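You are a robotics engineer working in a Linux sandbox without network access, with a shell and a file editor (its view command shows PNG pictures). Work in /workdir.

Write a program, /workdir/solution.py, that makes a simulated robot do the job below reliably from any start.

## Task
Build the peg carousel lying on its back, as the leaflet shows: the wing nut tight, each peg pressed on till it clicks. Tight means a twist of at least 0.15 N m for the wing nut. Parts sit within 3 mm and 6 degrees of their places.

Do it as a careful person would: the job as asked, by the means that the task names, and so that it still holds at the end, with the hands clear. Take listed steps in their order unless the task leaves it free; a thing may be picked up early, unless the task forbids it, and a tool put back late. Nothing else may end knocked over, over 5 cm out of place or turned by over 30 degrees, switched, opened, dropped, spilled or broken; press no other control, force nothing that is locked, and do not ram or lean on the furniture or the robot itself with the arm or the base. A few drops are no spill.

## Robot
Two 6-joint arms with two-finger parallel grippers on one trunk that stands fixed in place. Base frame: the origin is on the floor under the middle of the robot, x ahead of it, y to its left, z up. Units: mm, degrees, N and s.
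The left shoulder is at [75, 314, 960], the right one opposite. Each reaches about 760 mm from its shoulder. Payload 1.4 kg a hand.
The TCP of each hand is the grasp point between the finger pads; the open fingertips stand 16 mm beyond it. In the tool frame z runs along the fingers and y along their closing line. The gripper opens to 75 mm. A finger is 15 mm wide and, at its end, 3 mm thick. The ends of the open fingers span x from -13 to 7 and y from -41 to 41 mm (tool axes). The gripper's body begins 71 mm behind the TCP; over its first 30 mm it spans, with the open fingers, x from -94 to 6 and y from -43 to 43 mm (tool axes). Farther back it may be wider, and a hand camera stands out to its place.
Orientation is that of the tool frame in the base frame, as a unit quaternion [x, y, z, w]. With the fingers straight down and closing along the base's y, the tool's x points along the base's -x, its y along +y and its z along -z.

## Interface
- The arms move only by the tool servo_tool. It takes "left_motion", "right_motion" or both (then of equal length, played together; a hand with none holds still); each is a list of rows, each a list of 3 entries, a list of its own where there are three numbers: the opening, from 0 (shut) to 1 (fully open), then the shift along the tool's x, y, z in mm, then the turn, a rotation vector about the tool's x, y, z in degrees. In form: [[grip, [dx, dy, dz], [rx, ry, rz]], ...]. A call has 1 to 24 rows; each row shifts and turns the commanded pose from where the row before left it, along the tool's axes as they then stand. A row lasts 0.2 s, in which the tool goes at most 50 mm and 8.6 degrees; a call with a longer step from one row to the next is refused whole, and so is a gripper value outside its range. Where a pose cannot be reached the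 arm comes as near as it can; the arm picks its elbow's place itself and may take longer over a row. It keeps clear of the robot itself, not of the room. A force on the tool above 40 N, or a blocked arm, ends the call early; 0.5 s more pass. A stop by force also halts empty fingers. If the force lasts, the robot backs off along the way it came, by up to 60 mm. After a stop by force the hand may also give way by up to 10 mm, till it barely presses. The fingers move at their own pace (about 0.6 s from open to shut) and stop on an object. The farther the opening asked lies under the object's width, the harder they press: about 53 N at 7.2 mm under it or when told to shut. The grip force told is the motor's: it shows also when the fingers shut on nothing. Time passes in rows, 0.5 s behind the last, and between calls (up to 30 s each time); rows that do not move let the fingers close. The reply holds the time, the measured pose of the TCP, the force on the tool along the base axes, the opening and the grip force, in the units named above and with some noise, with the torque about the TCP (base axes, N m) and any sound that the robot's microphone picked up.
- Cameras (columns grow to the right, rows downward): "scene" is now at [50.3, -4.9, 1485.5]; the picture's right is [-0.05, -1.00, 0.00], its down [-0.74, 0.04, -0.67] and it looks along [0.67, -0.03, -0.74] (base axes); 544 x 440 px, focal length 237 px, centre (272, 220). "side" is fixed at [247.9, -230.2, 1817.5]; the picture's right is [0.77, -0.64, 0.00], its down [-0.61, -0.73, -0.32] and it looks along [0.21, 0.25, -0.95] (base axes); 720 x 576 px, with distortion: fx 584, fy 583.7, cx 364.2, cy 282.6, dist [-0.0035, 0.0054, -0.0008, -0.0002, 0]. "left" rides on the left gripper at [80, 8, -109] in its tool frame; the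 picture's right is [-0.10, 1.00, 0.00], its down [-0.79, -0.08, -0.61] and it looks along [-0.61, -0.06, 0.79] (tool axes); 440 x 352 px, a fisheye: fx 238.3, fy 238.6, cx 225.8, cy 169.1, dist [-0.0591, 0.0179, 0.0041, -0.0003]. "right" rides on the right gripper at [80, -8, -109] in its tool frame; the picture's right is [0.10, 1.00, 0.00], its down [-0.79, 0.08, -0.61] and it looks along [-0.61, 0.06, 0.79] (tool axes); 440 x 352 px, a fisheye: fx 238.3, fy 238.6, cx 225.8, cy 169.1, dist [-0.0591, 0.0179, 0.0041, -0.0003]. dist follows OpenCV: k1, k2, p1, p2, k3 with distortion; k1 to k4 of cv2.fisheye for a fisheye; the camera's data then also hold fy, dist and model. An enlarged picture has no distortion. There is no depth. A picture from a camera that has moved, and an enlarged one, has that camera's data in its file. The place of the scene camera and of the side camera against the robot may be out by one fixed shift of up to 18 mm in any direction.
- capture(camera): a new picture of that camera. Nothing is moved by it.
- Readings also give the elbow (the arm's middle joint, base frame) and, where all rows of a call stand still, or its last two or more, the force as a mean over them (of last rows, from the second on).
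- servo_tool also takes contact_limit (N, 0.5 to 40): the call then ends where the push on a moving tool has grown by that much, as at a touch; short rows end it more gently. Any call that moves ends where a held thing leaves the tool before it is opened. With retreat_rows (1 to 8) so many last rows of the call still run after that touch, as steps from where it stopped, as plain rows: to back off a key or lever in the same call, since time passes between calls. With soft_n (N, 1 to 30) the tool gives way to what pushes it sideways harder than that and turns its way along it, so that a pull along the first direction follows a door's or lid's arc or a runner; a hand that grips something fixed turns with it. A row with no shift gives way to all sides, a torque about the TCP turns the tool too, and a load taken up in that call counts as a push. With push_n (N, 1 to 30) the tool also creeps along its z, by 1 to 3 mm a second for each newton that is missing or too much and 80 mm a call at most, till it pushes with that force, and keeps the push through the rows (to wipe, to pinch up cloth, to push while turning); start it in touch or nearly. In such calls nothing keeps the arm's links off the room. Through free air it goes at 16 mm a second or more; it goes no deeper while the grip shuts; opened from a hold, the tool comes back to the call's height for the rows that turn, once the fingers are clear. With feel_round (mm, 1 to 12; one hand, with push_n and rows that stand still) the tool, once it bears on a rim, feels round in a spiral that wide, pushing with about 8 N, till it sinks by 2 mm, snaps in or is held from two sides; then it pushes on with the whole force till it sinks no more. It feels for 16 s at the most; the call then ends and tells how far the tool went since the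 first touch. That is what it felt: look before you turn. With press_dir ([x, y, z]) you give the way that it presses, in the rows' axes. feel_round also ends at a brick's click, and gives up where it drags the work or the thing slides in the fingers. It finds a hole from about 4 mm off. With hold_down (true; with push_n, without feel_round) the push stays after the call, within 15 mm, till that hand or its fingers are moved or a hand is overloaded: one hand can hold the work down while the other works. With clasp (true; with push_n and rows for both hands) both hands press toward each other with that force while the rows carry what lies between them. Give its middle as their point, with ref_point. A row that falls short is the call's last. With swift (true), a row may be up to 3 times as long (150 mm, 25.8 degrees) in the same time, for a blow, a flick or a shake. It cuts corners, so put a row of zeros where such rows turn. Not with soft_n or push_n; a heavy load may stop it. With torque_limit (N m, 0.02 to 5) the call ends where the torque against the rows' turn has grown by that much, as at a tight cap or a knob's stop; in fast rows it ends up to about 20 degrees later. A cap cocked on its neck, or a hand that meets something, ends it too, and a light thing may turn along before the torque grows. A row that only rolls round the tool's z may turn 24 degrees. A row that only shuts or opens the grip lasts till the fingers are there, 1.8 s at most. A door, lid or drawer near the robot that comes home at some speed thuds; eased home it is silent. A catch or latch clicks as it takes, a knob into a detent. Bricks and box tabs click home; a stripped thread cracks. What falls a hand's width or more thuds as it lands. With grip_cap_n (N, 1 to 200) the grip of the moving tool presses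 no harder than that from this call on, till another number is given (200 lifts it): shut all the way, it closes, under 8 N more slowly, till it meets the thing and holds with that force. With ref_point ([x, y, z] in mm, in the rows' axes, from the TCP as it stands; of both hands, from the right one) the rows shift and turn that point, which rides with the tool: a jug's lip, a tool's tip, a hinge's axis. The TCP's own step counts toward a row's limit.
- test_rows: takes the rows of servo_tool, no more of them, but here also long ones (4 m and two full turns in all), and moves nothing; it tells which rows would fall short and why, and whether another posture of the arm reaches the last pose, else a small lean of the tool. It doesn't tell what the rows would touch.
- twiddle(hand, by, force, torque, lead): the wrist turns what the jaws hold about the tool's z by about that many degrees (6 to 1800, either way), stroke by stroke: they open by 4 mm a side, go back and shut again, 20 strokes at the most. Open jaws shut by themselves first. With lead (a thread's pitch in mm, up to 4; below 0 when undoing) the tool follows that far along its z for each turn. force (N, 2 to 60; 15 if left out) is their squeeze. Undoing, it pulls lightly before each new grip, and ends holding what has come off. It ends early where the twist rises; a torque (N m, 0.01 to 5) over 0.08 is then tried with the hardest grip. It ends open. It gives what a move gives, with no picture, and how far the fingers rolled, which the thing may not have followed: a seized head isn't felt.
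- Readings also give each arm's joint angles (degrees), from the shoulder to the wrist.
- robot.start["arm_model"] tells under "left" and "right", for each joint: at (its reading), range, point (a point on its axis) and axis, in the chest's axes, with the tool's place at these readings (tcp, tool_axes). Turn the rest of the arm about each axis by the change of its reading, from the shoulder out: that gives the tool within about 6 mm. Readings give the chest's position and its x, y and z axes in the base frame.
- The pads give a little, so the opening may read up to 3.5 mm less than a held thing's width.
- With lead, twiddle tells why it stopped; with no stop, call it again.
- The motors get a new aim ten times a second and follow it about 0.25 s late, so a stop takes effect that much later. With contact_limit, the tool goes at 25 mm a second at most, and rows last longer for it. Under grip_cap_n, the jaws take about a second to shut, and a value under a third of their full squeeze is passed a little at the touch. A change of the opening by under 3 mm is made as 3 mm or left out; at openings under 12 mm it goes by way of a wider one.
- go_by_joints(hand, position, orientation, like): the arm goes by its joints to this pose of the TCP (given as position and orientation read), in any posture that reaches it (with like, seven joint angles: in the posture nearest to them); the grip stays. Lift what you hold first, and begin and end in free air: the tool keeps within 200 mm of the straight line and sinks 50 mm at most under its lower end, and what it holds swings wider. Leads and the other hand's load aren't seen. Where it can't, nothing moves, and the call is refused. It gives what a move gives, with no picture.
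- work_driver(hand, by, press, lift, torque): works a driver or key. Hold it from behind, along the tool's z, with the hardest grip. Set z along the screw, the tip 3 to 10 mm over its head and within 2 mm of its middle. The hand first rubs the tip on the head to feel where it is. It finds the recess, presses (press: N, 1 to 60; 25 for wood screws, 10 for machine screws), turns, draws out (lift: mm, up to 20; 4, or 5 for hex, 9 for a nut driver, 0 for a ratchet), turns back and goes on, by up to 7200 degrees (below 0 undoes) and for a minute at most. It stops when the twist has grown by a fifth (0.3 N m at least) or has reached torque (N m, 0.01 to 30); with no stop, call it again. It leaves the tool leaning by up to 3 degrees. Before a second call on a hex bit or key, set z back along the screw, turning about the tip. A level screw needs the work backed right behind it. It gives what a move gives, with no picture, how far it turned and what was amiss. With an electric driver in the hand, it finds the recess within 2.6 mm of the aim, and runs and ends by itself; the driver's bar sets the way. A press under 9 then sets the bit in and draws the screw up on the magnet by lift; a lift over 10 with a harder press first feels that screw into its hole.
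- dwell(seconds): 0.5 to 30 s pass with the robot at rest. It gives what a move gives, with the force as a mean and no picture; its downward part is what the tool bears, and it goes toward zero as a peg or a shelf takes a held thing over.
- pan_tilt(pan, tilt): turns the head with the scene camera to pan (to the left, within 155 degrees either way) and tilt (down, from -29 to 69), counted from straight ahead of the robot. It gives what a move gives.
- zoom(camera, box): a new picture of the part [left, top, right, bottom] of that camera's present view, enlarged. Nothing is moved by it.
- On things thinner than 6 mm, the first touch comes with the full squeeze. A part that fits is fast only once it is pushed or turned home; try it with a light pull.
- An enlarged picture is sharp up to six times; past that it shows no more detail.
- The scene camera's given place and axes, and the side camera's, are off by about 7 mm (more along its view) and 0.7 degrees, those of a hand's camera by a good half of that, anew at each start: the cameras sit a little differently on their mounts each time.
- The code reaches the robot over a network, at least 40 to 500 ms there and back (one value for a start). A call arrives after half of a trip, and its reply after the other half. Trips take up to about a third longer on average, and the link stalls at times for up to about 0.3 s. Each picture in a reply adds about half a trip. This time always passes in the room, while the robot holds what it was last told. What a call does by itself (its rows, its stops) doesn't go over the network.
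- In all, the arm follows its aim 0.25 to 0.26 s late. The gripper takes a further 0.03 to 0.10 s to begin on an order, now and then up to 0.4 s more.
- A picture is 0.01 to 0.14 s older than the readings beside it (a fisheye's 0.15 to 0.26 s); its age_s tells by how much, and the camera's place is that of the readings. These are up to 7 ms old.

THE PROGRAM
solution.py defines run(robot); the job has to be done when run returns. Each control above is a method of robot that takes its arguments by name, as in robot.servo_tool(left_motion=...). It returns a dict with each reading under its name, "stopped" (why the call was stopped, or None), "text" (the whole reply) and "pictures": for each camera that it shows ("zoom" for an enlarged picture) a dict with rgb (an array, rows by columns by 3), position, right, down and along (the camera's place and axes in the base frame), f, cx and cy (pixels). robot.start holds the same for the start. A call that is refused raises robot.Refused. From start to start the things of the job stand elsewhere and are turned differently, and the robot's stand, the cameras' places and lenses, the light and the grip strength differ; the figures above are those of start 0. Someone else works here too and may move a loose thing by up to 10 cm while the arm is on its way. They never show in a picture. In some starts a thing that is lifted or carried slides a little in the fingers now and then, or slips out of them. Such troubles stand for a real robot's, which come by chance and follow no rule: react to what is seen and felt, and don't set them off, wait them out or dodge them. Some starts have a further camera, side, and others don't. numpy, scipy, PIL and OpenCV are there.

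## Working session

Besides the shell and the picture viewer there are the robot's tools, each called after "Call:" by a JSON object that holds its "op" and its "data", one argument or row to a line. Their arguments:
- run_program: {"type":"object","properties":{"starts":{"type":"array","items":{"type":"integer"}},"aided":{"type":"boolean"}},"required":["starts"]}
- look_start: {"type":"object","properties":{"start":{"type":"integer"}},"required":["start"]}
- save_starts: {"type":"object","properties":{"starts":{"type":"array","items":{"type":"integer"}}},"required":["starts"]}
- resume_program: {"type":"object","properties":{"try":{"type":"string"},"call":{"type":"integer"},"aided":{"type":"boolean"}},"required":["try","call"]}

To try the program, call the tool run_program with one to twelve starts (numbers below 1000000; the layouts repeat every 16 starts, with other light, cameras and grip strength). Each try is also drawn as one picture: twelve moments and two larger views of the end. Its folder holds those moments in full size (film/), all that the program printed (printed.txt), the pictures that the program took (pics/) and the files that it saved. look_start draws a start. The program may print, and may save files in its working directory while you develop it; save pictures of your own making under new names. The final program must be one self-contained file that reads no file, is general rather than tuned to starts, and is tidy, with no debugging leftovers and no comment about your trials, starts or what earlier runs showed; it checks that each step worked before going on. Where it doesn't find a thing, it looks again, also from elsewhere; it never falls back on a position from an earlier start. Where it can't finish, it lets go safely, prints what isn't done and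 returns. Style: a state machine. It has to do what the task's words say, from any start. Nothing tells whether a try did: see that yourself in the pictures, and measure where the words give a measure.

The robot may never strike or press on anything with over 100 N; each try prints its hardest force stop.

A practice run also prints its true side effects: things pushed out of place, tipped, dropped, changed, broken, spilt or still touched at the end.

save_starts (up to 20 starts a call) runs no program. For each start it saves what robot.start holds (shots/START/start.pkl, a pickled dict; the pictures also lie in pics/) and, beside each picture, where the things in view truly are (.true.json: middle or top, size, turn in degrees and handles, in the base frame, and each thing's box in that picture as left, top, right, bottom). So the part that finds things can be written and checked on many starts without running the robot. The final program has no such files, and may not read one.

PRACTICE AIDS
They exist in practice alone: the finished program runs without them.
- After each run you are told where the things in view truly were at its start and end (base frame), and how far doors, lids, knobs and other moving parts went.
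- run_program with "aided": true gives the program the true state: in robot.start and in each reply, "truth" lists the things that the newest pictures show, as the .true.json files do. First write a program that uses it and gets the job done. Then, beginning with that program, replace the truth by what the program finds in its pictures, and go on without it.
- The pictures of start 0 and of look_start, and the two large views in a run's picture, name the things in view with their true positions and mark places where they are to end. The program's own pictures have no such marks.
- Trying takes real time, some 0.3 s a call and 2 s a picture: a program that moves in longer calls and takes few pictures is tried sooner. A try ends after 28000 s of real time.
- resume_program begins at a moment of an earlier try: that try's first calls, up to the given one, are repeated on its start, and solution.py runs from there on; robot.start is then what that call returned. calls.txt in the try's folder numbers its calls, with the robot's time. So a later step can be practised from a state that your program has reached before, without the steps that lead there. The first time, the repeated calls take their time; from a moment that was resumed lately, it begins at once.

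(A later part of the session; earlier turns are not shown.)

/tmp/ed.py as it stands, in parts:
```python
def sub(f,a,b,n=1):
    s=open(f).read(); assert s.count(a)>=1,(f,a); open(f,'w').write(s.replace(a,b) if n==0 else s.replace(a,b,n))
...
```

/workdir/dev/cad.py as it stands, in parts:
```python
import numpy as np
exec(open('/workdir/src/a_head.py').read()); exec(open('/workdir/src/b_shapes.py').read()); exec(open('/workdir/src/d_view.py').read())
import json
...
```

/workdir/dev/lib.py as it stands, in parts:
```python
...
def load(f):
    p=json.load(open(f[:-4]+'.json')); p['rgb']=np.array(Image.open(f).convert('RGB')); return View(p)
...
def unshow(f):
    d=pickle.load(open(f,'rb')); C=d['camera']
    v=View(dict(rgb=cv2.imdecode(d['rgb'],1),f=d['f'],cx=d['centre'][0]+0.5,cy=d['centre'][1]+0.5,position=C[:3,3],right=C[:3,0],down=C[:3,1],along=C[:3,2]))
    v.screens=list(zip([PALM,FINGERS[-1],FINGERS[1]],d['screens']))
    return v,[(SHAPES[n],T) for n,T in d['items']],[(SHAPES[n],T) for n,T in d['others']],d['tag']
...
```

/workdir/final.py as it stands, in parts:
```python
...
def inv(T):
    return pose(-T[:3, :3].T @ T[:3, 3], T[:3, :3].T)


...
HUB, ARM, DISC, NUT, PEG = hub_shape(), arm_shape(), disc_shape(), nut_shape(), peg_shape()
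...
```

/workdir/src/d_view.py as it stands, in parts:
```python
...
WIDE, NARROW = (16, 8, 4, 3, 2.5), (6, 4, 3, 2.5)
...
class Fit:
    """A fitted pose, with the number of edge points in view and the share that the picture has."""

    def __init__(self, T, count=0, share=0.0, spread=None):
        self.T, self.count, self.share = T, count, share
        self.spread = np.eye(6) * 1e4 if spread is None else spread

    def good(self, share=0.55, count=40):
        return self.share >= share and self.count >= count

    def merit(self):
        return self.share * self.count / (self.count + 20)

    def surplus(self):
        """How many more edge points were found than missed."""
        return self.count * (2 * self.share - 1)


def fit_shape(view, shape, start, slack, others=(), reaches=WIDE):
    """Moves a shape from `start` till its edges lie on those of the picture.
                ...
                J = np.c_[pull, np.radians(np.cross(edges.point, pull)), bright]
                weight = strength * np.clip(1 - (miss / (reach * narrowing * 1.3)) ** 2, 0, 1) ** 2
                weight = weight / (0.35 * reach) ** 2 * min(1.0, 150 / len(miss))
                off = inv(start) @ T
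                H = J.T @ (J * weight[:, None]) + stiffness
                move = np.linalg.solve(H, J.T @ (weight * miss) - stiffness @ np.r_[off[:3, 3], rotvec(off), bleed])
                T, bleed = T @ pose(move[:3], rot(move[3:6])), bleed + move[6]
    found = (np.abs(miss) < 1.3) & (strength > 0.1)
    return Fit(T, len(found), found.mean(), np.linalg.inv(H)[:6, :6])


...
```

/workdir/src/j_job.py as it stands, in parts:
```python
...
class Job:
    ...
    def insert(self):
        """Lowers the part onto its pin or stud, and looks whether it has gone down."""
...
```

View /workdir/runs/041_start109/film.png

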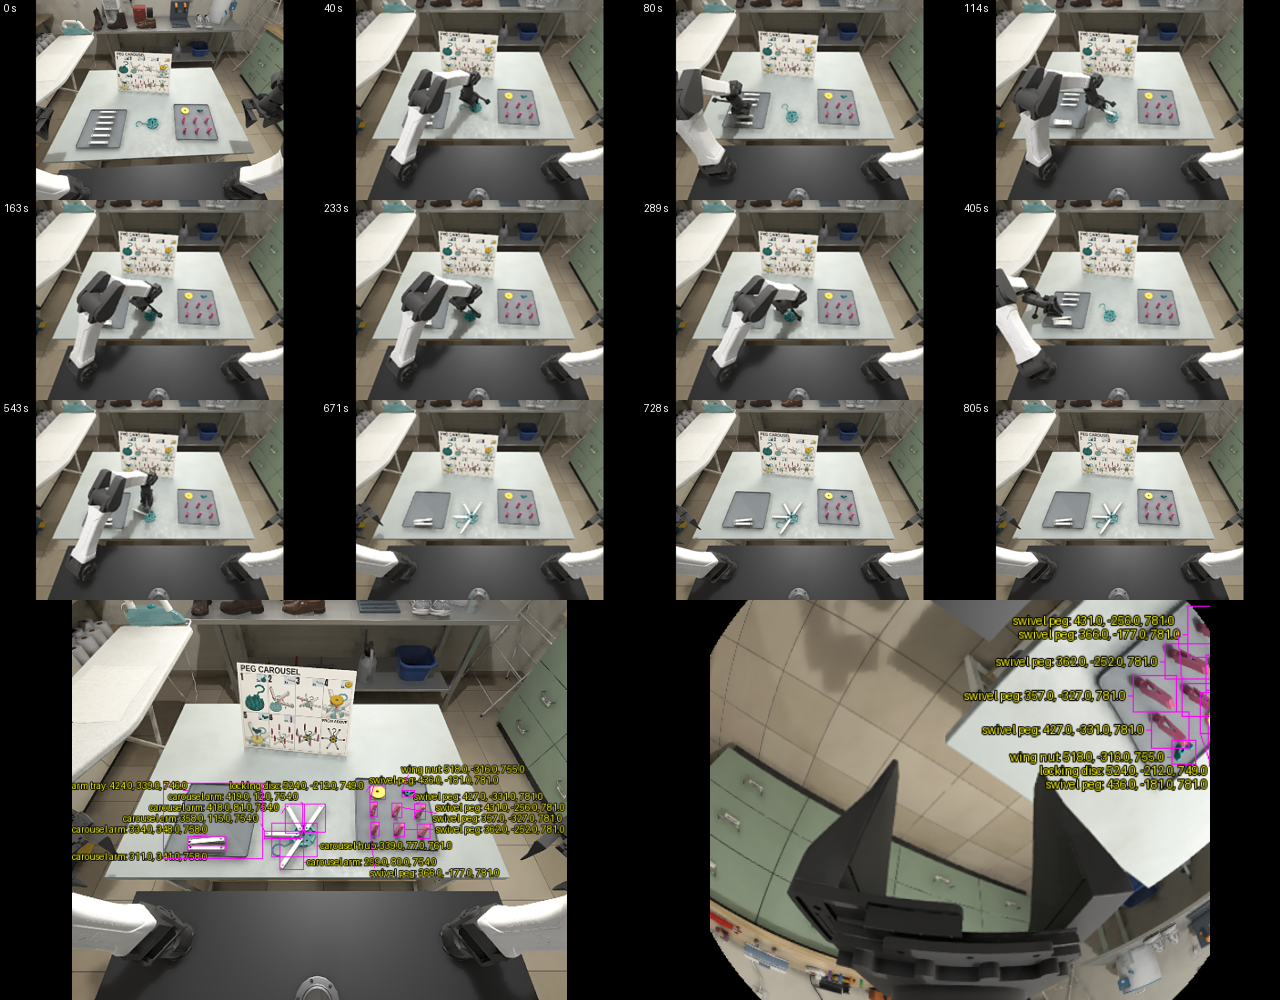

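```bash
cd /workdir && ls runs/041_start109/pics | head -80 | tr '\n' ' '; cat tools/multi.py; sed -n 1,240p runs/041_start109/calls.txt | awk '{printf "%s:%s:%s ", $1,$2,substr($4,1,2)}'
```

```text
000_left.json 000_left.png 000_right.json 000_right.png 000_scene.json 000_scene.png 000_side.json 000_side.png 002_zoom.json 002_zoom.png 005_zoom.json 005_zoom.png 008_scene.json 008_scene.png 009_zoom.json 009_zoom.png 010_zoom.json 010_zoom.png 011_zoom.json 011_zoom.png 012_zoom.json 012_zoom.png 013_zoom.json 013_zoom.png 018_zoom.json 018_zoom.png 019_zoom.json 019_zoom.png 024_zoom.json 024_zoom.png 038_zoom.json 038_zoom.png 043_zoom.json 043_zoom.png 047_zoom.json 047_zoom.png 076_zoom.json 076_zoom.png 077_zoom.json 077_zoom.png 078_zoom.json 078_zoom.png 097_zoom.json 097_zoom.png 098_zoom.json 098_zoom.png 105_zoom.json 105_zoom.png 106_zoom.json 106_zoom.png 114_zoom.json 114_zoom.png 120_scene.json 120_scene.png 121_zoom.json 121_zoom.png 122_zoom.json 122_zoom.png 123_zoom.json 123_zoom.png 124_zoom.json 124_zoom.png 125_zoom.json 125_zoom.png 130_zoom.json 130_zoom.png 131_zoom.json 131_zoom.png 136_zoom.json 136_zoom.png 137_zoom.json 137_zoom.png 138_zoom.json 138_zoom.png 156_zoom.json 156_zoom.png 157_zoom.json 157_zoom.png 175_zoom.json 175_zoom.png import sys,glob; sys.path.insert(0,'/workdir/dev')
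from lib import *
# multi.py RUN start:call ...   (last dbg picture at or before the call)
ims=[]; sc=float([a[2:] for a in sys.argv if a.startswith('-x')][0]) if any(a.startswith('-x') for a in sys.argv) else 0.7
for a in [a for a in sys.argv[2:] if not a.startswith('-')]:
    s,n=a.split(':'); fs=[f for f in sorted(glob.glob(f'/workdir/runs/{sys.argv[1]}_start{s}/dbg_*.pkl')) if int(f.split('dbg_')[1][:4])<=int(n)]
    v,items,others,tag=unshow(fs[-1]); im=draw(v,items,sc,others); cv2.putText(im,f'{a} {tag}',(4,14),0,0.5,(255,0,0),1); ims.append(im)
save(ims,'/workdir/v/a.png',min(len(ims),int(1600/max(i.shape[1] for i in ims))))
1:4.9:se 2:5.2:zo 3:10.0:se 4:10.3:zo 5:11.8:pa 6:12.1:ca 7:12.5:zo 8:14.1:zo 9:14.5:zo 10:14.9:zo 11:16.0:zo 12:23.8:se 13:25.9:se 14:27.0:go 15:27.2:zo 16:28.0:zo 17:33.9:se 18:35.3:se 19:36.3:go 20:36.6:zo 21:38.5:se 22:40.3:se 23:41.9:se 24:43.5:se 25:49.1:se 26:50.1:se 27:52.1:se 28:53.1:se 29:54.5:se 30:56.9:se 31:57.2:zo 32:63.3:se 33:65.1:se 34:66.1:go 35:66.3:zo 36:68.6:se 37:70.0:se 38:70.3:zo 39:72.3:se 40:73.7:se 41:75.5:se 42:76.8:se 43:78.2:se 44:79.6:se 45:81.0:se 46:82.4:se 47:83.8:se 48:85.2:se 49:86.6:se 50:88.0:se 51:89.4:se 52:90.8:se 53:92.2:se 54:93.6:se 55:95.0:se 56:96.3:se 57:102.0:se 58:107.6:se 59:108.6:go 60:108.9:zo 61:111.5:zo 62:112.2:zo 63:114.4:se 64:115.8:se 65:117.2:se 66:118.6:se 67:120.0:se 68:121.3:se 69:122.8:se 70:124.2:se 71:125.5:se 72:126.9:se 73:128.3:se 74:129.7:se 75:131.1:se 76:132.5:se 77:133.9:se 78:134.2:zo 79:136.5:zo 80:141.1:se 81:142.5:se 82:143.9:se 83:145.3:se 84:145.6:zo 85:147.8:zo 86:152.4:se 87:153.8:se 88:155.2:se 89:156.6:se 90:158.0:se 91:159.4:se 92:159.7:zo 93:162.7:se 94:168.3:se 95:169.9:se 96:171.2:pa 97:171.5:ca 98:171.9:zo 99:173.4:zo 100:173.8:zo 101:174.2:zo 102:175.3:zo 103:185.4:se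 104:187.4:se 105:188.4:go 106:188.7:zo 107:189.5:zo 108:195.4:se 109:198.0:se 110:199.0:go 111:199.2:zo 112:201.4:zo 113:202.0:zo 114:206.6:se 115:208.0:se 116:209.4:se 117:210.8:se 118:212.2:se 119:213.6:se 120:214.9:se 121:216.3:se 122:217.7:se 123:219.1:se 124:220.5:se 125:221.9:se 126:223.3:se 127:224.7:se 128:226.1:se 129:226.4:zo 130:228.5:zo 131:233.1:se 132:234.5:se 133:235.9:se 134:237.3:se 135:238.7:se 136:240.1:se 137:241.5:se 138:242.9:se 139:244.3:se 140:245.7:se 141:247.1:se 142:248.4:se 143:249.8:se 144:251.2:se 145:252.6:se 146:252.9:zo 147:255.0:zo 148:258.1:se 149:259.4:se 150:260.8:se 151:262.2:se 152:263.6:se 153:265.0:se 154:266.4:se 155:267.8:se 156:269.2:se 157:270.6:se 158:272.0:se 159:273.4:se 160:274.8:se 161:276.2:se 162:277.6:se 163:277.8:zo 164:280.0:zo 165:281.6:se 166:283.0:se 167:284.4:se 168:285.8:se 169:287.2:se 170:288.6:se 171:290.0:se 172:291.4:se 173:292.8:se 174:294.2:se 175:295.6:se 176:297.0:se 177:298.4:se 178:299.8:se 179:300.0:zo 180:302.0:zo 181:304.6:se 182:306.1:se 183:307.4:se 184:308.8:se 185:310.2:se 186:311.8:se 187:313.2:se 188:314.6:se 189:316.0:se 190:317.4:se 191:318.8:se 192:320.2:se 193:321.6:se 194:323.0:se 195:324.4:se 196:324.6:zo 197:325.1:zo 198:328.1:se 199:329.6:se 200:331.0:se 201:332.4:se 202:333.8:se 203:335.2:se 204:336.6:se 205:338.0:se 206:339.4:se 207:340.8:se 208:342.1:se 209:343.5:se 210:344.9:se 211:346.3:se 212:347.7:se 213:348.0:zo 214:350.3:zo 215:351.5:se 216:357.1:se 217:362.7:se 218:366.3:se 219:367.7:se 220:369.1:se 221:370.5:se 222:371.9:se 223:373.3:se 224:374.7:se 225:376.1:se 226:377.5:se 227:378.9:se 228:380.3:se 229:381.6:se 230:383.0:se 231:384.4:se 232:385.8:se 233:391.4:se 234:397.0:se 235:400.6:se 236:401.6:se 237:403.0:se 238:405.0:se 239:410.6:se 240:414.4:se 
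```

```bash
cd /workdir && cat > tools/pics.py <<'E'
import sys,glob,cv2,numpy as np
# pics.py RUNDIR n n n ... : tiles the program's own pictures
d='/workdir/runs/'+sys.argv[1]+'/pics/'; ims=[]
for a in sys.argv[2:]:
    f=glob.glob(d+'%03d_*.png'%int(a))[0]; im=cv2.imread(f); s=400/max(im.shape[:2]); im=cv2.resize(im,None,fx=s,fy=s)
    c=np.zeros((400,400,3),np.uint8); c[:im.shape[0],:im.shape[1]]=im; cv2.putText(c,a,(4,16),0,0.6,(0,0,255),2); ims.append(c)
while len(ims)%4: ims.append(np.zeros_like(ims[0]))
cv2.imwrite('/workdir/v/a.png',np.vstack([np.hstack(ims[i:i+4]) for i in range(0,len(ims),4)]))
E
python tools/pics.py 041_start109 43 47 76 77 78 97 98 105 114 136 156 175
```

```text
(no output)
```

View /workdir/v/a.png

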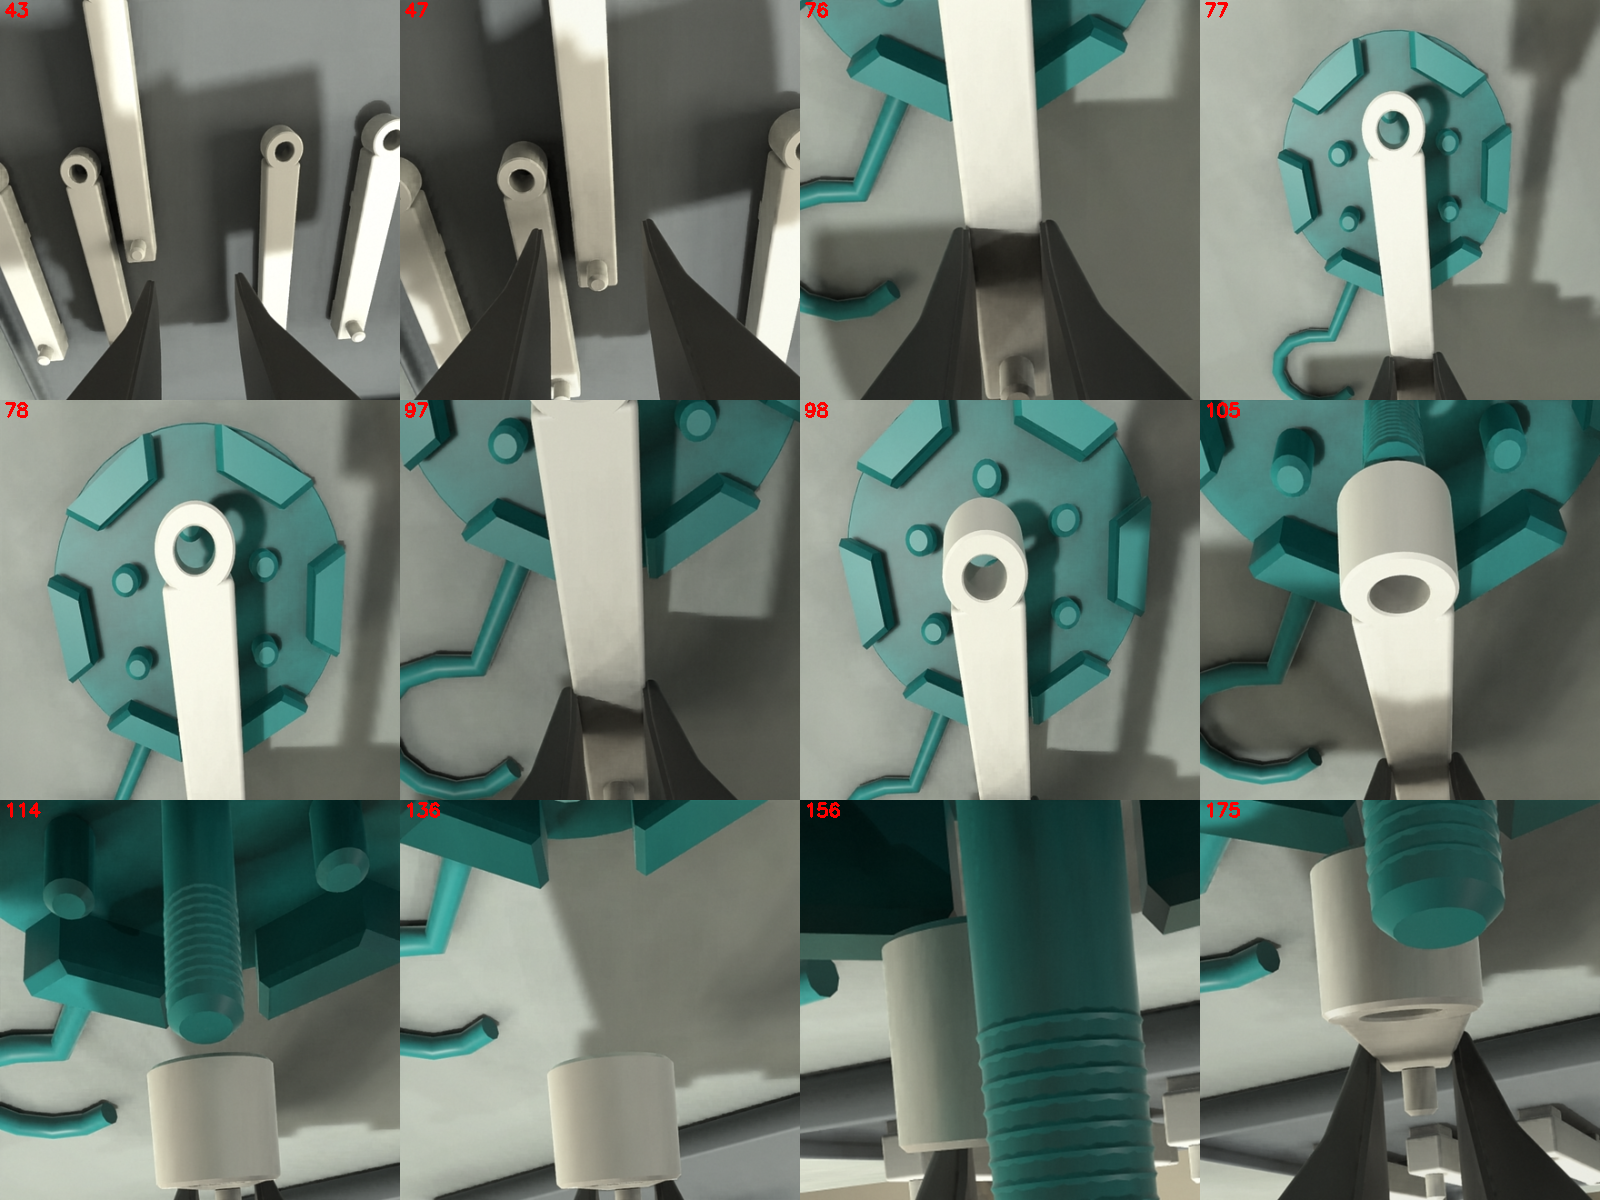

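```bash
cd /workdir && cat dev/lib.py; cat tools/ed.py; cat tools/lg.sh; ls runs | awk -F_ '{print $1}' | uniq -c | tail -12 | tr '\n' ' '; df -h . | tail -1
```

```text
import glob as _g
import pickle,json,time,os,sys,traceback
from PIL import Image
for _f in sorted(_g.glob('/workdir/src/[a-y]_*.py')): exec(compile(open(_f).read(),_f,'exec'))
np.set_printoptions(precision=1,suppress=True,linewidth=200,legacy='1.25')
def load(f):
    p=json.load(open(f[:-4]+'.json')); p['rgb']=np.array(Image.open(f).convert('RGB')); return View(p)
def draw(v,items,scale=1.5,others=()):
    im=cv2.resize(v.rgb,None,fx=scale,fy=scale,interpolation=cv2.INTER_CUBIC).clip(0,255).astype(np.uint8)
    for sh,T in items:
        e=Edges(v,sh,T,[o for o in list(items)+list(others) if o[1] is not T],most=300)
        if not len(e.point): continue
        px,t,a=e.locate(v,T); tg,_,s=e.search(v,T,3)
        ok=(np.linalg.norm(tg-px,axis=1)<1.3)&(s>0.1)
        for p,o in zip(px,ok):
            cv2.circle(im,tuple((((p+0.5)*scale-0.5)*16).astype(int)),10,(0,0,255) if o else (255,0,0),-1,cv2.LINE_AA,4)
    return im
def save(ims,f,cols=2):
    h=max(i.shape[0] for i in ims);w=max(i.shape[1] for i in ims)
    M=np.zeros((h*((len(ims)+cols-1)//cols),w*cols,3),np.uint8)
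    for k,i in enumerate(ims): M[k//cols*h:k//cols*h+i.shape[0],k%cols*w:k%cols*w+i.shape[1]]=i
    Image.fromarray(M).save(f)
DBG={'n':0,'calls':[],'log':None,'clock':0,'robot':None}
def trace(*a):
    s=' '.join(f'{x:.2f}' if isinstance(x,(float,np.floating)) else str(x) for x in a)
    if DBG['log'] is None: print(s); return
    DBG['log'].write(f"[{DBG['robot'].n}] {s}\n"); DBG['log'].flush()
def unload(L): return [(s2,T@T2) for s,T in L for s2,T2 in getattr(s,'things',[(s,np.eye(4))])]
def show(v,items,tag='',others=(),index=False):
    if DBG['log'] is None: return
    n=DBG['robot'].n
    pickle.dump(dict(pic=DBG['robot'].pics,camera=v.camera,screens=[T for s,T in v.screens],tag=tag,items=[(NAMES[id(getattr(s,'bare',s))],T) for s,T in items],others=[(NAMES[id(s)],T) for s,T in unload(others)+[x for i in items for x in unload([i])[1:]]],
        f=v.f,centre=v.centre,rgb=cv2.imencode('.png',v.rgb.astype(np.uint8))[1]),open(next(f for k in range(99) for f in [f'dbg_{n:04d}_{k}.pkl'] if not os.path.exists(f)),'wb'))
SHAPES=dict(hub=HUB,arm=ARM,disc=DISC,nut=NUT,peg=PEG); NAMES={id(v):k for k,v in SHAPES.items()}
def unshow(f):
    d=pickle.load(open(f,'rb')); C=d['camera']
    v=View(dict(rgb=cv2.imdecode(d['rgb'],1),f=d['f'],cx=d['centre'][0]+0.5,cy=d['centre'][1]+0.5,position=C[:3,3],right=C[:3,0],down=C[:3,1],along=C[:3,2]))
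    v.screens=list(zip([PALM,FINGERS[-1],FINGERS[1]],d['screens']))
    return v,[(SHAPES[n],T) for n,T in d['items']],[(SHAPES[n],T) for n,T in d['others']],d['tag']
def log_call(h):
    r=h.reply
    DBG['calls'].append((DBG['robot'].n,h.side,h.joints,h.nominal.inverse(h.aim),np.array(r.get(h.side+'_mean force',h.force)),np.array(r[h.side+'_torque']),h.width,h.chain.zero))
    extra={k:v for k,v in r.items() if not k.startswith(('left','right','chest','head','clock','text','pictures','truth','stops so','stopped'))}
    known=('left','right','chest','head','clock','stops so')
    lines=[l for l in r['text'].split('\n') if not l.startswith(known)]
    if lines or extra: trace('   !!',lines,extra)
class Spy:
    def __init__(s,robot):
        s.r=robot; s.n=0; s.pics=0; s.Refused=robot.Refused; s.start=dict(robot.start)
        if 'arm_model' not in s.start or 'left' not in s.start.get('pictures',{}):
            s.start['arm_model']=pickle.load(open('/workdir/shots/0/start.pkl','rb'))['arm_model']
            s.start['pictures']={c:robot.capture(camera=c)['pictures'][c] for c in ('left','right','scene')}; s.n=3
    def __getattr__(s,k):
        def f(**kw):
            s.n+=1; r=getattr(s.r,k)(**kw)
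            if r.get('truth'): DBG['truth']=r['truth']
            return r
        return f
def debug_run(robot,fn):
    DBG['robot']=Spy(robot); DBG['log']=open('log.txt','w'); t=time.time()
    try: fn(DBG['robot'])
    finally:
        pickle.dump(DBG['calls'],open('calls.pkl','wb')); print('real %.0f s, cpu %.0f s'%(time.time()-t,time.process_time()))

KINDS={k:v for k,v in globals().items() if isinstance(v,(Kind,Shape))}
class _P(pickle.Pickler):
    def persistent_id(s,o):
        if isinstance(o,Spy): return 'robot'
        for k,v in KINDS.items():
            if o is v: return k
        if isinstance(o,dict) and 'rgb' in o and 'dist' in o: return ('lens',{k:v for k,v in o.items() if k!='rgb'},o['rgb'].shape)
        if isinstance(o,dict) and 'pictures' in o: return ('reply',)
class _U(pickle.Unpickler):
    def persistent_load(s,k):
        if k=='robot': return DBG['robot']
        if isinstance(k,tuple): return dict(k[1],rgb=np.zeros(k[2],np.uint8)) if k[0]=='lens' else {}
        return KINDS[k]
def checkpoint(job,state):
    if DBG['log'] is None: return
    _P(open(f"ck_{DBG['robot'].n:04d}.pkl",'wb')).dump((job,state.__name__))
    pickle.dump(DBG['calls'],open('calls.pkl','wb'))
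    stop=DBG.get('stop')
    if stop and stop(job,state.__name__): raise SystemExit
def dev_run(robot,resume=None,stop=None,state=None,fix=None):
    DBG['stop']=stop; DBG['log']=open('log.txt','w'); t=time.time()
    if resume:
        DBG['robot']=spy=Spy.__new__(Spy); spy.r=robot; spy.pics=0; spy.Refused=robot.Refused; spy.start=robot.start; spy.n=resume[1]
        job,name=_U(open(_g.glob(f'/workdir/runs/{resume[0]}*/ck_{resume[1]:04d}.pkl')[0],'rb')).load()
    else:
        DBG['robot']=Spy(robot); job=Job(DBG['robot']); name='survey'
    try:
        if fix: fix(job)
        DBG['state']=getattr(job,state or name); job.run()
    except SystemExit: pass
    except Exception: traceback.print_exc(limit=-3)
    finally:
        pickle.dump(DBG['calls'],open('calls.pkl','wb')); print('real %.0f s, cpu %.0f s'%(time.time()-t,time.process_time()))

def true_poses():
    T=DBG.get('truth') or []
    if isinstance(T,dict): T=T.get('things',[t for v in T.values() if isinstance(v,dict) for t in v.get('things',[])])
    out=[]
    for t in T:
        c=np.array(t['centre']); n=t['name']
        if n=='carousel hub': out.append((HUB,flat(*(c-37*heading(t['yaw']+90))[:2],740,t['yaw']+60),t))
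        elif n=='carousel arm': out.append((ARM,flat(*c,t['yaw'])@pose((-48.75,0,-14)),t))
        elif n in('locking disc','wing nut','swivel peg'):
            sh={'locking disc':DISC,'wing nut':NUT,'swivel peg':PEG}[n]; out.append((sh,flat(*c,t['yaw'])@pose(-sh.middle),t))
    return out
def true_offset(job):
    P=true_poses(); st=job.step; me=job.hand.tool@job.held
    held=[p for p in P if p[0] is st.kind.shape]
    if not held: return ''
    h=min(held,key=lambda p:np.linalg.norm((p[1]-me)[:3,3])-2*min(p[1][2,3]-745,10))
    if st.carrier: seats=[T@pose((96,0,ARM_TOP)) for s,T,t in P if s is ARM]
    else: seats=[T@st.seat for s,T,t in P if s is HUB]
    if not seats: return ''
    seat=min(seats,key=lambda T:apart(T,h[1]))
    return f"TRUE {job.seat[:3,:3].T@(h[1]-seat)[:3,3]} tilt {h[2]['tilt']}"
def sub(f,a,b,n=1):
    s=open(f).read(); assert s.count(a)>=1,(f,a); open(f,'w').write(s.replace(a,b) if n==0 else s.replace(a,b,n))
def cut(f,a,b,new=''):
    s=open(f).read(); i=s.index(a); j=s.index(b,i) if b else len(s); open(f,'w').write(s[:i]+new+s[j:])
#!/bin/bash
# lg.sh RUN from to
grep -v "  steer" /workdir/runs/$1*/log.txt | sed 's/zero.*//' | awk -v a=${2:-0} -v b=${3:-99999} '{n=substr($1,2)+0} n>=a && n<=b' | cut -c1-${W:-170}
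      1 030       1 031       8 032      12 033       1 034       1 035       2 036      12 037       1 038      12 039       4 040      12 041 /dev/vda        252G   12G   70G  15% /
```

```bash
cd /workdir && for s in 100 101 104 105 106 111; do echo == $s; cat runs/041_start$s/printed.txt; done; cat runs/041_start109/pics/043_zoom.json; cat tools/build.py | head -60
```

```text
== 100
shift_hub: the hub is out of reach
The carousel is built.
== 101
fetch: a part is not where it was seen before
The carousel is built.
== 104
shift_hub: a part is not where it was seen before
press: stopped in row 1 (right hand): the arm was blocked; the commanded pose is now the measured one
press: stopped in row 3 (right hand): the arm was blocked; the commanded pose is now the measured one
The carousel is built.
== 105
release: the arm is not to be seen on its seat
The carousel is built.
== 106
fetch: a part is not where it was seen before
The carousel is built.
== 111
shift_hub: a part is not where it was seen before
The carousel is built.
{"position": [411.0, 438.1, 933.3], "right": [0.9891, -0.1373, 0.0527], "down": [-0.1398, -0.766, 0.6275], "along": [-0.0458, -0.628, -0.7769], "f": 426.3, "cx": 195.4, "cy": 357.3, "age_s": 0.216}import glob,re,ast,sys
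DOC='''"""Builds the peg carousel: six arms, the locking disc, the wing nut and six pegs, in the leaflet's order.

The head's camera finds the parts. Each hand then finds what it takes, and what that goes onto, with
its own camera, by fitting models of the parts to the edges in enlarged pictures. The class Job, at
the end of this file, is the state machine.
"""
'''
parts=[]
for f in sorted(glob.glob('/workdir/src/[a-y]_*.py')):
    parts.append(''.join(l for l in open(f) if not l.rstrip().endswith('# dbg')).strip('\n'))
text=DOC+'\n\n\n'.join(parts)+'\n'
text=re.sub(r'\n{4,}','\n\n\n',text)
tree=ast.parse(text)
out=sys.argv[1] if len(sys.argv)>1 else '/workdir/final.py'
open(out,'w').write(text)
print(out,text.count('\n'),'lines; long:',[i+1 for i,l in enumerate(text.split('\n')) if len(l)>120])
import builtins,collections
defined=collections.Counter(); used=collections.Counter(); attr_set=set(); attr_get=set()
for n in ast.walk(tree):
    if isinstance(n,ast.Name): (used if isinstance(n.ctx,ast.Load) else defined)[n.id]+=1
    elif isinstance(n,(ast.FunctionDef,ast.ClassDef)): defined[n.name]+=1
    elif isinstance(n,ast.arg): defined[n.arg]+=1
    elif isinstance(n,ast.alias): defined[n.asname or n.name]+=1
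    elif isinstance(n,ast.ExceptHandler) and n.name: defined[n.name]+=1
    elif isinstance(n,ast.Attribute): (attr_get if isinstance(n.ctx,ast.Load) else attr_set).add(n.attr)
print('undefined',[k for k in used if k not in defined and not hasattr(builtins,k)])
print('unused',[k for k in defined if k not in used and k not in attr_get and k not in('_','run','__init__')],'attrs',sorted(attr_set-attr_get))
```

```bash
cd /workdir && python - <<'E'
import sys; sys.path.insert(0,'tools')
from ed import *
f='src/d_view.py'
sub(f,'''    """A fitted pose, with the number of edge points in view and the share that the picture has."""

    def __init__(self, T, count=0, share=0.0, spread=None):
        self.T, self.count, self.share = T, count, share
''','''    """A fitted pose, with the number of edge points in view and the share that the picture has.

    `crosswise` is that share among the edges that do not run along the shape's x axis."""

    def __init__(self, T, count=0, share=0.0, crosswise=0.0, spread=None):
        self.T, self.count, self.share, self.crosswise = T, count, share, crosswise
''')
sub(f,'''    return Fit(T, len(found), found.mean(), np.linalg.inv(H)[:6, :6])''','''    crosswise = found[np.abs(edges.along[:, 0]) < 0.95]
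    return Fit(T, len(found), found.mean(), crosswise.sum() / (len(crosswise) + 2), np.linalg.inv(H)[:6, :6])''')
E
cat > dev/t_cross.py <<'E'
import sys,glob; sys.path.insert(0,'/workdir/dev')
from lib import *
res={}
for f in sorted(glob.glob('/workdir/runs/039_*/dbg_*.pkl')+glob.glob('/workdir/runs/040_*/dbg_*.pkl')):
    d=pickle.load(open(f,'rb'))
    t=d['tag'].split(' ')[0]
    if t not in('sight','held','released') or d['items'][0][0]!='arm': continue
    v,items,others,tag=unshow(f)
    fit=fit_shape(v,ARM,items[0][1],(1,1,1,1,1,1),others,(2.5,))
    res.setdefault(t,[]).append((round(fit.crosswise,2),round(fit.share,2),f.split('runs/')[1]))
for t,L in res.items():
    L.sort(); print(t,len(L),np.percentile([l[0] for l in L],[0,1,5,25,50,90])*100, np.percentile([l[1] for l in L],[0,1,5,25,50,90])*100); print(L[:8])
E
python dev/t_cross.py
```

```text
sight 196 [12.  42.6 74.5 86.  92.  96. ] [57.  75.8 83.  90.  93.  99. ]
[(0.12, 0.57, '039_start86/dbg_0252_0.pkl'), (0.35, 0.71, '039_start86/dbg_0255_0.pkl'), (0.43, 0.77, '039_start71/dbg_0118_0.pkl'), (0.5, 0.76, '039_start85/dbg_0234_0.pkl'), (0.65, 0.76, '039_start71/dbg_0046_0.pkl'), (0.65, 0.82, '039_start64/dbg_0181_0.pkl'), (0.67, 0.77, '039_start82/dbg_0106_0.pkl'), (0.69, 0.83, '039_start72/dbg_0216_0.pkl')]
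held 410 [22.  26.2 69.  86.  93.  97. ] [24.  42.3 67.5 79.  88.  97.1]
[(0.22, 0.24, '039_start71/dbg_0127_0.pkl'), (0.25, 0.4, '039_start86/dbg_0322_0.pkl'), (0.25, 0.41, '039_start86/dbg_0302_0.pkl'), (0.26, 0.28, '039_start71/dbg_0145_0.pkl'), (0.26, 0.42, '039_start86/dbg_0288_0.pkl'), (0.28, 0.45, '039_start86/dbg_0280_0.pkl'), (0.29, 0.45, '039_start86/dbg_0297_0.pkl'), (0.34, 0.47, '039_start86/dbg_0284_0.pkl')]
released 92 [49.  49.  63.7 79.  86.  95. ] [39.  49.  71.1 79.  91.  99. ]
[(0.49, 0.39, '040_start89/dbg_0124_0.pkl'), (0.49, 0.5, '039_start86/dbg_0249_0.pkl'), (0.58, 0.84, '039_start81/dbg_0166_0.pkl'), (0.6, 0.6, '040_start89/dbg_0174_0.pkl'), (0.61, 0.77, '039_start82/dbg_0271_0.pkl'), (0.66, 0.82, '039_start86/dbg_0102_0.pkl'), (0.67, 0.78, '039_start78/dbg_0313_0.pkl'), (0.71, 0.76, '039_start78/dbg_0370_0.pkl')]
```

```bash
cd /workdir && python tools/multi.py 039 86:252 86:255 71:118 85:234 71:46 64:181 -x0.9; W=150 tools/lg.sh 039_start86 245 330 | head -60
```

```text
[245] hub fit 0.78 534
[245] measure off [-0.8 -0.5  2.5] [-1.1 -0.6  1.5] base 740.34 [0.2 1.1] TRUE [-0.7  0.7  1. ] tilt 2 
[245] force [-0.2 -1.   1. ]
[245] STATE release
[249] released 0.50 204 [-9.4 -0.6 -0.7] [-0.3  2.7 -0.6]
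[249] STATE plan
[249] plan arm [1.6] [439.9 -91.5] 79.54 site [444. -96.] 84.69 edge 331.74
[249] STATE fetch
[251] reset [ 0.1  0.  -0.1  0.1  0.1  0. ] 348.50
[252] sight 0.55 206 raw [-17.6  13.4  -7.2] now [-17.6  13.4] -1.01 
[252] grasp arm [609.9 251.8] 5.21 [12. -0.  0.]
[255] sight 0.71 251 raw [ 0.5 26.1 -5.6] now [ 0.7 24.9] 1.28 
[258] grasp error [-0.1  1.  -0.6] [-0.4  0.4 -0.1]
[259] width 13.20
[259] STATE carry
[260] STATE look_down
[261] reset [-0.1 -0.2  1.2 -1.  -0.   0. ] 363.00
[262] held 0.50 119 [-0.9 -0.6 -2.9] [0.2 4.2 0.2]
[264] hub fit 0.79 478
[264] measure off [-1.9 -5.4 27.3] [-1.2  5.2 -0.5] base 741.02 [1.  0.8] TRUE [-9.9 -6.  30.3] tilt 1 
[264] STATE align
[280] held 0.44 118 [ 0.2 -0.1 -0.2] [-1.2 -0.6  0.1]
[281] hub fit 0.78 474
[281] measure off [-0.   1.8 16.7] [-0.8 -0.3  0.5] base 740.92 [0.9 1. ] TRUE [-10.2   2.6  22.2] tilt 4 
[281] landing [ 0.5 -0.6] [-1.4 -0.4  0.5]
[281] STATE insert
[282] entered [ 1.1 -1.6  8.4] [-2.9  3.8  2.4]
[284] held 0.48 110 [ 0.9 -0.1  1.8] [-0.6 -0.5  0. ]
[285] hub fit 0.82 475
[285] measure off [ 1.4 -1.3 10.9] [-2.4  0.4  0.1] base 739.82 [1.1 1. ] TRUE [-9.1 -0.1 14.2] tilt 3 
[285] force [-2.4  3.1  4.9]
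[285] STATE lift_off
[286] STATE look_down
[287] reset [ 0.  -0.1  0.3 -0.2 -0.  -0.1] 389.70
[288] held 0.43 118 [-2.7 -0.1  1.4] [-0.1  5.3  0.1]
[290] hub fit 0.74 517
[290] measure off [-1.  -2.2 29.9] [-3.1  5.6  0.1] base 740.89 [0.9 0.7] TRUE [-9.5 -1.9 32.2] tilt 3 
[290] STATE align
[297] held 0.46 112 [-0.3 -0.2  1.1] [-0.6 -0.2  0.1]
[298] hub fit 0.79 448
[298] measure off [-0.1  1.6 15.6] [-0.3  0.1  0.2] base 740.83 [0.9 0.8] TRUE [-9.3  2.2 20.2] tilt 9 
[298] landing [ 0.4 -0.4] [-0.8 -0.1  0.2]
[298] STATE insert
[299] entered [ 0.7  0.4 12.5] [-6.1  7.5  2.9]
[300] entered [ 0.4  0.6 12.3] [-2.   1.8  4.8]
[301] entered [ 0.4  0.7 12. ] [-2.4  2.5  6. ]
[302] TROUBLE the arm is not to be seen in the fingers
[302] STATE recover
[303] STATE survey
[312] hub 1.46 0.88 445 [ 2.8 -0.3 -7.6] [ 1.7  0.2 -3.3]
[313] seated [(1, 0.9), (1, 0.89), (1, 0.91), (1, 0.89), (1, 0.92), (0, 0.17), (0, 0.31), (0, 0.4), (0, 0.14), (0, 0.04), (0, 0.04), (0, 0.04), (0, 0.
[313] spot 2 [0.9, 0.9, 0.93, 0.93, 0.95, 0.97]
[313] spot 3 [0.94]
[313] spot 1 [0.9]
[313] spot 4 []
[313] STATE plan
[313] plan arm [2.4] [446.6 -85.2] 81.75 site [444. -96.] 47.59 edge 330.00
[313] STATE locate
[316] reset [-0.1  0.1 -0.3  0.3  0.   0. ] 432.30
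[318] sight 0.75 490 raw [-3.9 -4.5  1.5] now [-3.4 -3. ] -1.30 
```

View /workdir/v/a.png

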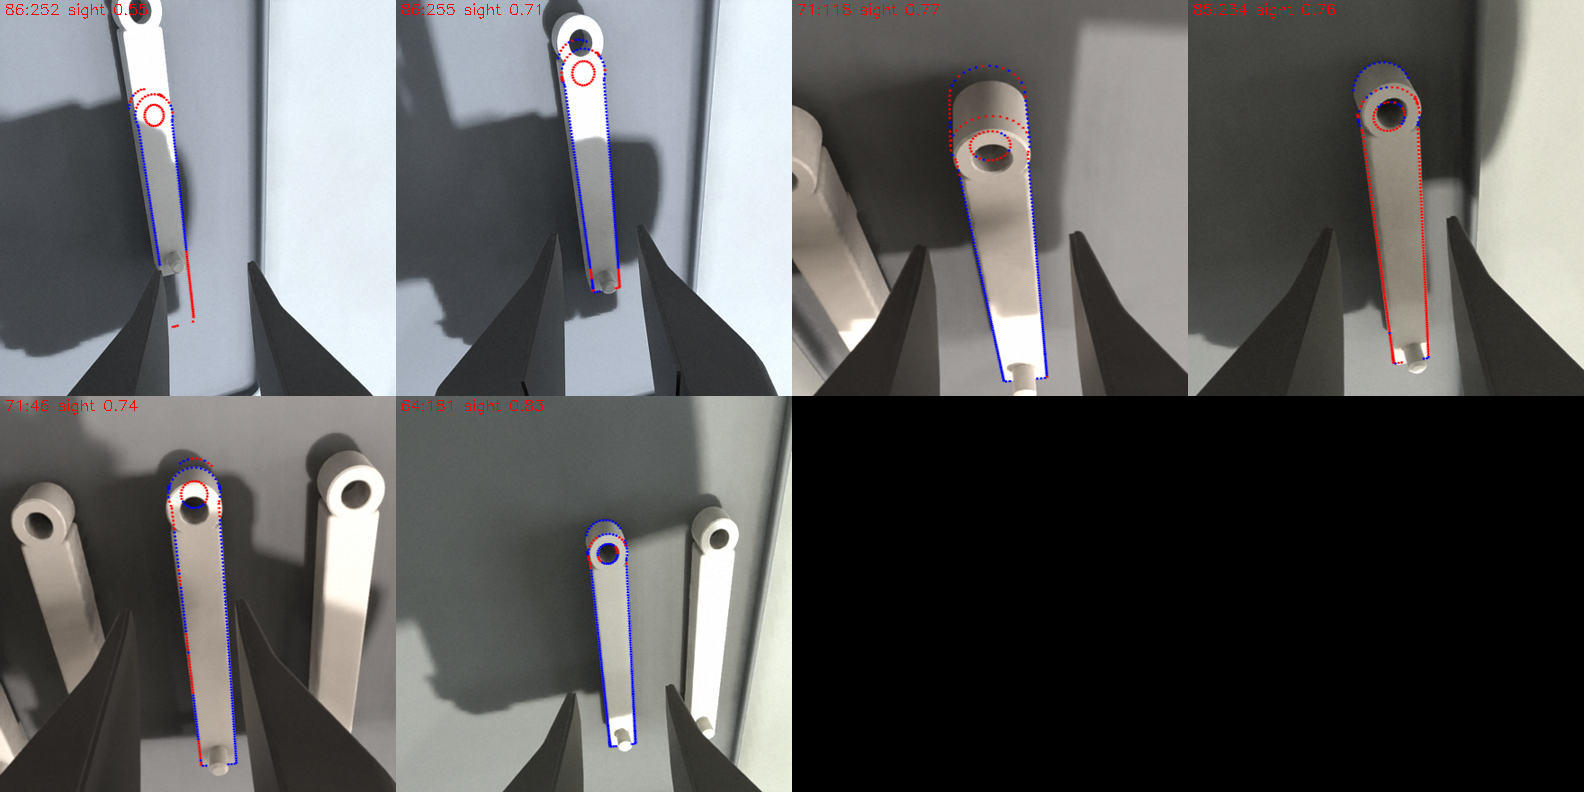

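```bash
cd /workdir && python - <<'E'
import sys; sys.path.insert(0,'tools')
from ed import *
f='src/d_view.py'
sub(f,'''crosswise.sum() / (len(crosswise) + 2),''','''(crosswise.sum() + 8 * found.mean()) / (len(crosswise) + 8),''')
E
cat > dev/t_cross.py <<'E'
import sys,glob; sys.path.insert(0,'/workdir/dev')
from lib import *
res={}
for f in sorted(glob.glob('/workdir/runs/039_*/dbg_*.pkl')+glob.glob('/workdir/runs/040_*/dbg_*.pkl')):
    d=pickle.load(open(f,'rb'))
    t=d['tag'].split(' ')[0]
    if t in('first','hub'): continue
    v,items,others,tag=unshow(f)
    if t=='seats':
        items=[o for o in others if o[0] is ARM]; others=others+unshow(f)[1]
    for it in items:
        if t in('survey','seats') and it[0] is not ARM: continue
        oo=[o for o in others+items if o is not it]
        fit=fit_shape(v,it[0],it[1],(2,2,1,1,1,2),oo,NARROW if t in('survey','seats') else (2.5,))
        if fit.count>20 and fit.share>0.46: res.setdefault((t,NAMES[id(it[0])]),[]).append((round(fit.crosswise-fit.share,2),round(fit.share,2),f.split('runs/')[1]))
for t,L in sorted(res.items()):
    L.sort(); print(t,len(L),np.percentile([l[0] for l in L],[0,1,5,25,50,90])*100, np.percentile([l[1] for l in L],[0,1,5,25,50,90])*100); print('   ',L[:4])
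E
time python dev/t_cross.py
```

```text
('arm', 'arm') 223 [-42.  -40.1 -29.  -12.   -7.    0. ] [ 48.   62.3  76.   89.   95.  100. ]
    [(-0.42, 0.91, '039_start74/dbg_0943_0.pkl'), (-0.41, 0.87, '039_start74/dbg_0948_0.pkl'), (-0.41, 0.87, '039_start77/dbg_0631_0.pkl'), (-0.37, 0.93, '039_start74/dbg_0835_0.pkl')]
('held', 'arm') 403 [-11.  -8.  -3.   1.   3.  16.] [46.  59.  71.  79.  89.  97.8]
    [(-0.11, 0.46, '039_start86/dbg_0284_0.pkl'), (-0.1, 0.58, '040_start89/dbg_0083_0.pkl'), (-0.09, 0.5, '039_start86/dbg_0262_0.pkl'), (-0.09, 0.82, '039_start76/dbg_0576_0.pkl')]
('held', 'disc') 52 [-7.  -6.5 -5.5 -1.  -0.   2. ] [51.  52.5 54.  60.  66.  75.9]
    [(-0.07, 0.74, '039_start86/dbg_0425_0.pkl'), (-0.06, 0.65, '039_start95/dbg_0297_0.pkl'), (-0.06, 0.78, '039_start86/dbg_0432_0.pkl'), (-0.05, 0.66, '039_start95/dbg_0288_0.pkl')]
('held', 'nut') 50 [-3.  -2.5 -1.5  0.   1.   3.1] [63.  64.  67.5 72.  77.  85. ]
    [(-0.03, 0.77, '039_start85/dbg_0330_0.pkl'), (-0.02, 0.84, '040_start92/dbg_0355_0.pkl'), (-0.02, 0.88, '039_start82/dbg_0434_0.pkl'), (-0.01, 0.76, '040_start76/dbg_0405_0.pkl')]
('held', 'peg') 326 [-1. -1. -1.  0.  0.  1.] [ 76.  80.  84.  89.  92. 100.]
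    [(-0.01, 0.8, '039_start64/dbg_0826_0.pkl'), (-0.01, 0.81, '039_start64/dbg_0834_0.pkl'), (-0.01, 0.83, '039_start64/dbg_0790_0.pkl'), (-0.01, 0.84, '039_start95/dbg_0812_0.pkl')]
('released', 'arm') 91 [-20.  -11.9  -7.   -3.   -1.   11. ] [50.  59.  72.  79.5 91.  99. ]
    [(-0.2, 0.84, '039_start81/dbg_0166_0.pkl'), (-0.11, 0.82, '039_start86/dbg_0102_0.pkl'), (-0.1, 0.77, '039_start82/dbg_0271_0.pkl'), (-0.08, 0.92, '039_start71/dbg_0230_0.pkl')]
('released', 'disc') 15 [-6.  -5.6 -3.9 -1.5  0.   2.6] [67.  67.1 67.7 70.5 73.  84. ]
    [(-0.06, 0.76, '039_start86/dbg_0441_0.pkl'), (-0.03, 0.68, '039_start78/dbg_0500_0.pkl'), (-0.03, 0.68, '039_start95/dbg_0306_0.pkl'), (-0.02, 0.76, '040_start76/dbg_0385_0.pkl')]
('released', 'nut') 15 [-3.  -2.9 -2.3 -2.   0.   2.6] [72.  72.4 74.1 79.5 86.  90. ]
    [(-0.03, 0.87, '040_start92/dbg_0372_0.pkl'), (-0.02, 0.86, '039_start77/dbg_0351_0.pkl'), (-0.02, 0.89, '039_start72/dbg_0326_0.pkl'), (-0.02, 0.9, '039_start82/dbg_0439_0.pkl')]
('released', 'peg') 85 [-1. -1. -1.  0.  0.  0.] [64.  74.1 81.4 86.  88.  93.6]
    [(-0.01, 0.84, '039_start74/dbg_0846_0.pkl'), (-0.01, 0.84, '040_start76/dbg_0899_0.pkl'), (-0.01, 0.85, '039_start72/dbg_0597_0.pkl'), (-0.01, 0.86, '039_start72/dbg_0729_0.pkl')]
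('seats', 'arm') 270 [-43.  -37.  -28.5 -14.   -9.    0. ] [51.  52.7 86.  93.2 97.  99. ]
    [(-0.43, 0.88, '039_start64/dbg_0561_0.pkl'), (-0.42, 0.85, '039_start81/dbg_0596_0.pkl'), (-0.37, 0.85, '040_start76/dbg_0944_0.pkl'), (-0.37, 0.91, '039_start71/dbg_0815_0.pkl')]
('sight', 'arm') 196 [-39. -30. -10.  -3.  -0.   4.] [57.  75.8 83.  90.  93.  99. ]
    [(-0.39, 0.57, '039_start86/dbg_0252_0.pkl'), (-0.31, 0.71, '039_start86/dbg_0255_0.pkl'), (-0.3, 0.77, '039_start71/dbg_0118_0.pkl'), (-0.22, 0.76, '039_start85/dbg_0234_0.pkl')]
('sight', 'disc') 34 [-4.  -4.  -3.3 -2.  -1.   3. ] [54.  56.  76.2 87.  88.5 93. ]
    [(-0.04, 0.87, '039_start78/dbg_0473_0.pkl'), (-0.04, 0.88, '039_start86/dbg_0412_0.pkl'), (-0.03, 0.87, '040_start76/dbg_0355_0.pkl'), (-0.03, 0.88, '040_start92/dbg_0314_0.pkl')]
('sight', 'hub') 305 [-7.  -6.  -5.8 -3.  -1.   4. ] [51. 52. 57. 61. 65. 74.]
    [(-0.07, 0.67, '040_start71/dbg_0821_0.pkl'), (-0.06, 0.6, '039_start81/dbg_0840_0.pkl'), (-0.06, 0.6, '039_start95/dbg_0584_0.pkl'), (-0.06, 0.61, '039_start86/dbg_0747_0.pkl')]
('sight', 'nut') 300 [-3. -3. -2.  0.  2.  3.] [60.  65.  67.  72.  77.  91.1]
    [(-0.03, 0.75, '039_start72/dbg_0762_0.pkl'), (-0.03, 0.76, '039_start78/dbg_1017_0.pkl'), (-0.03, 0.78, '039_start82/dbg_0879_0.pkl'), (-0.03, 0.8, '040_start76/dbg_0852_0.pkl')]
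('sight', 'peg') 179 [-1. -1. -1.  0.  0.  1.] [49.  77.1 85.  88.  91.  98. ]
    [(-0.01, 0.85, '039_start71/dbg_0671_0.pkl'), (-0.01, 0.86, '039_start71/dbg_0780_0.pkl'), (-0.01, 0.87, '039_start77/dbg_0745_0.pkl'), (-0.01, 0.87, '039_start82/dbg_0688_0.pkl')]
('survey', 'arm') 850 [-36.  -34.5 -24.  -11.   -4.    0. ] [ 50.   76.5  89.   96.   98.  100. ]
    [(-0.36, 0.77, '039_start81/dbg_0875_1.pkl'), (-0.36, 0.8, '039_start86/dbg_1008_1.pkl'), (-0.36, 0.9, '039_start64/dbg_0620_2.pkl'), (-0.35, 0.75, '039_start81/dbg_0875_3.pkl')]
real	1m9.319s
user	1m37.418s
sys	0m2.147s
```

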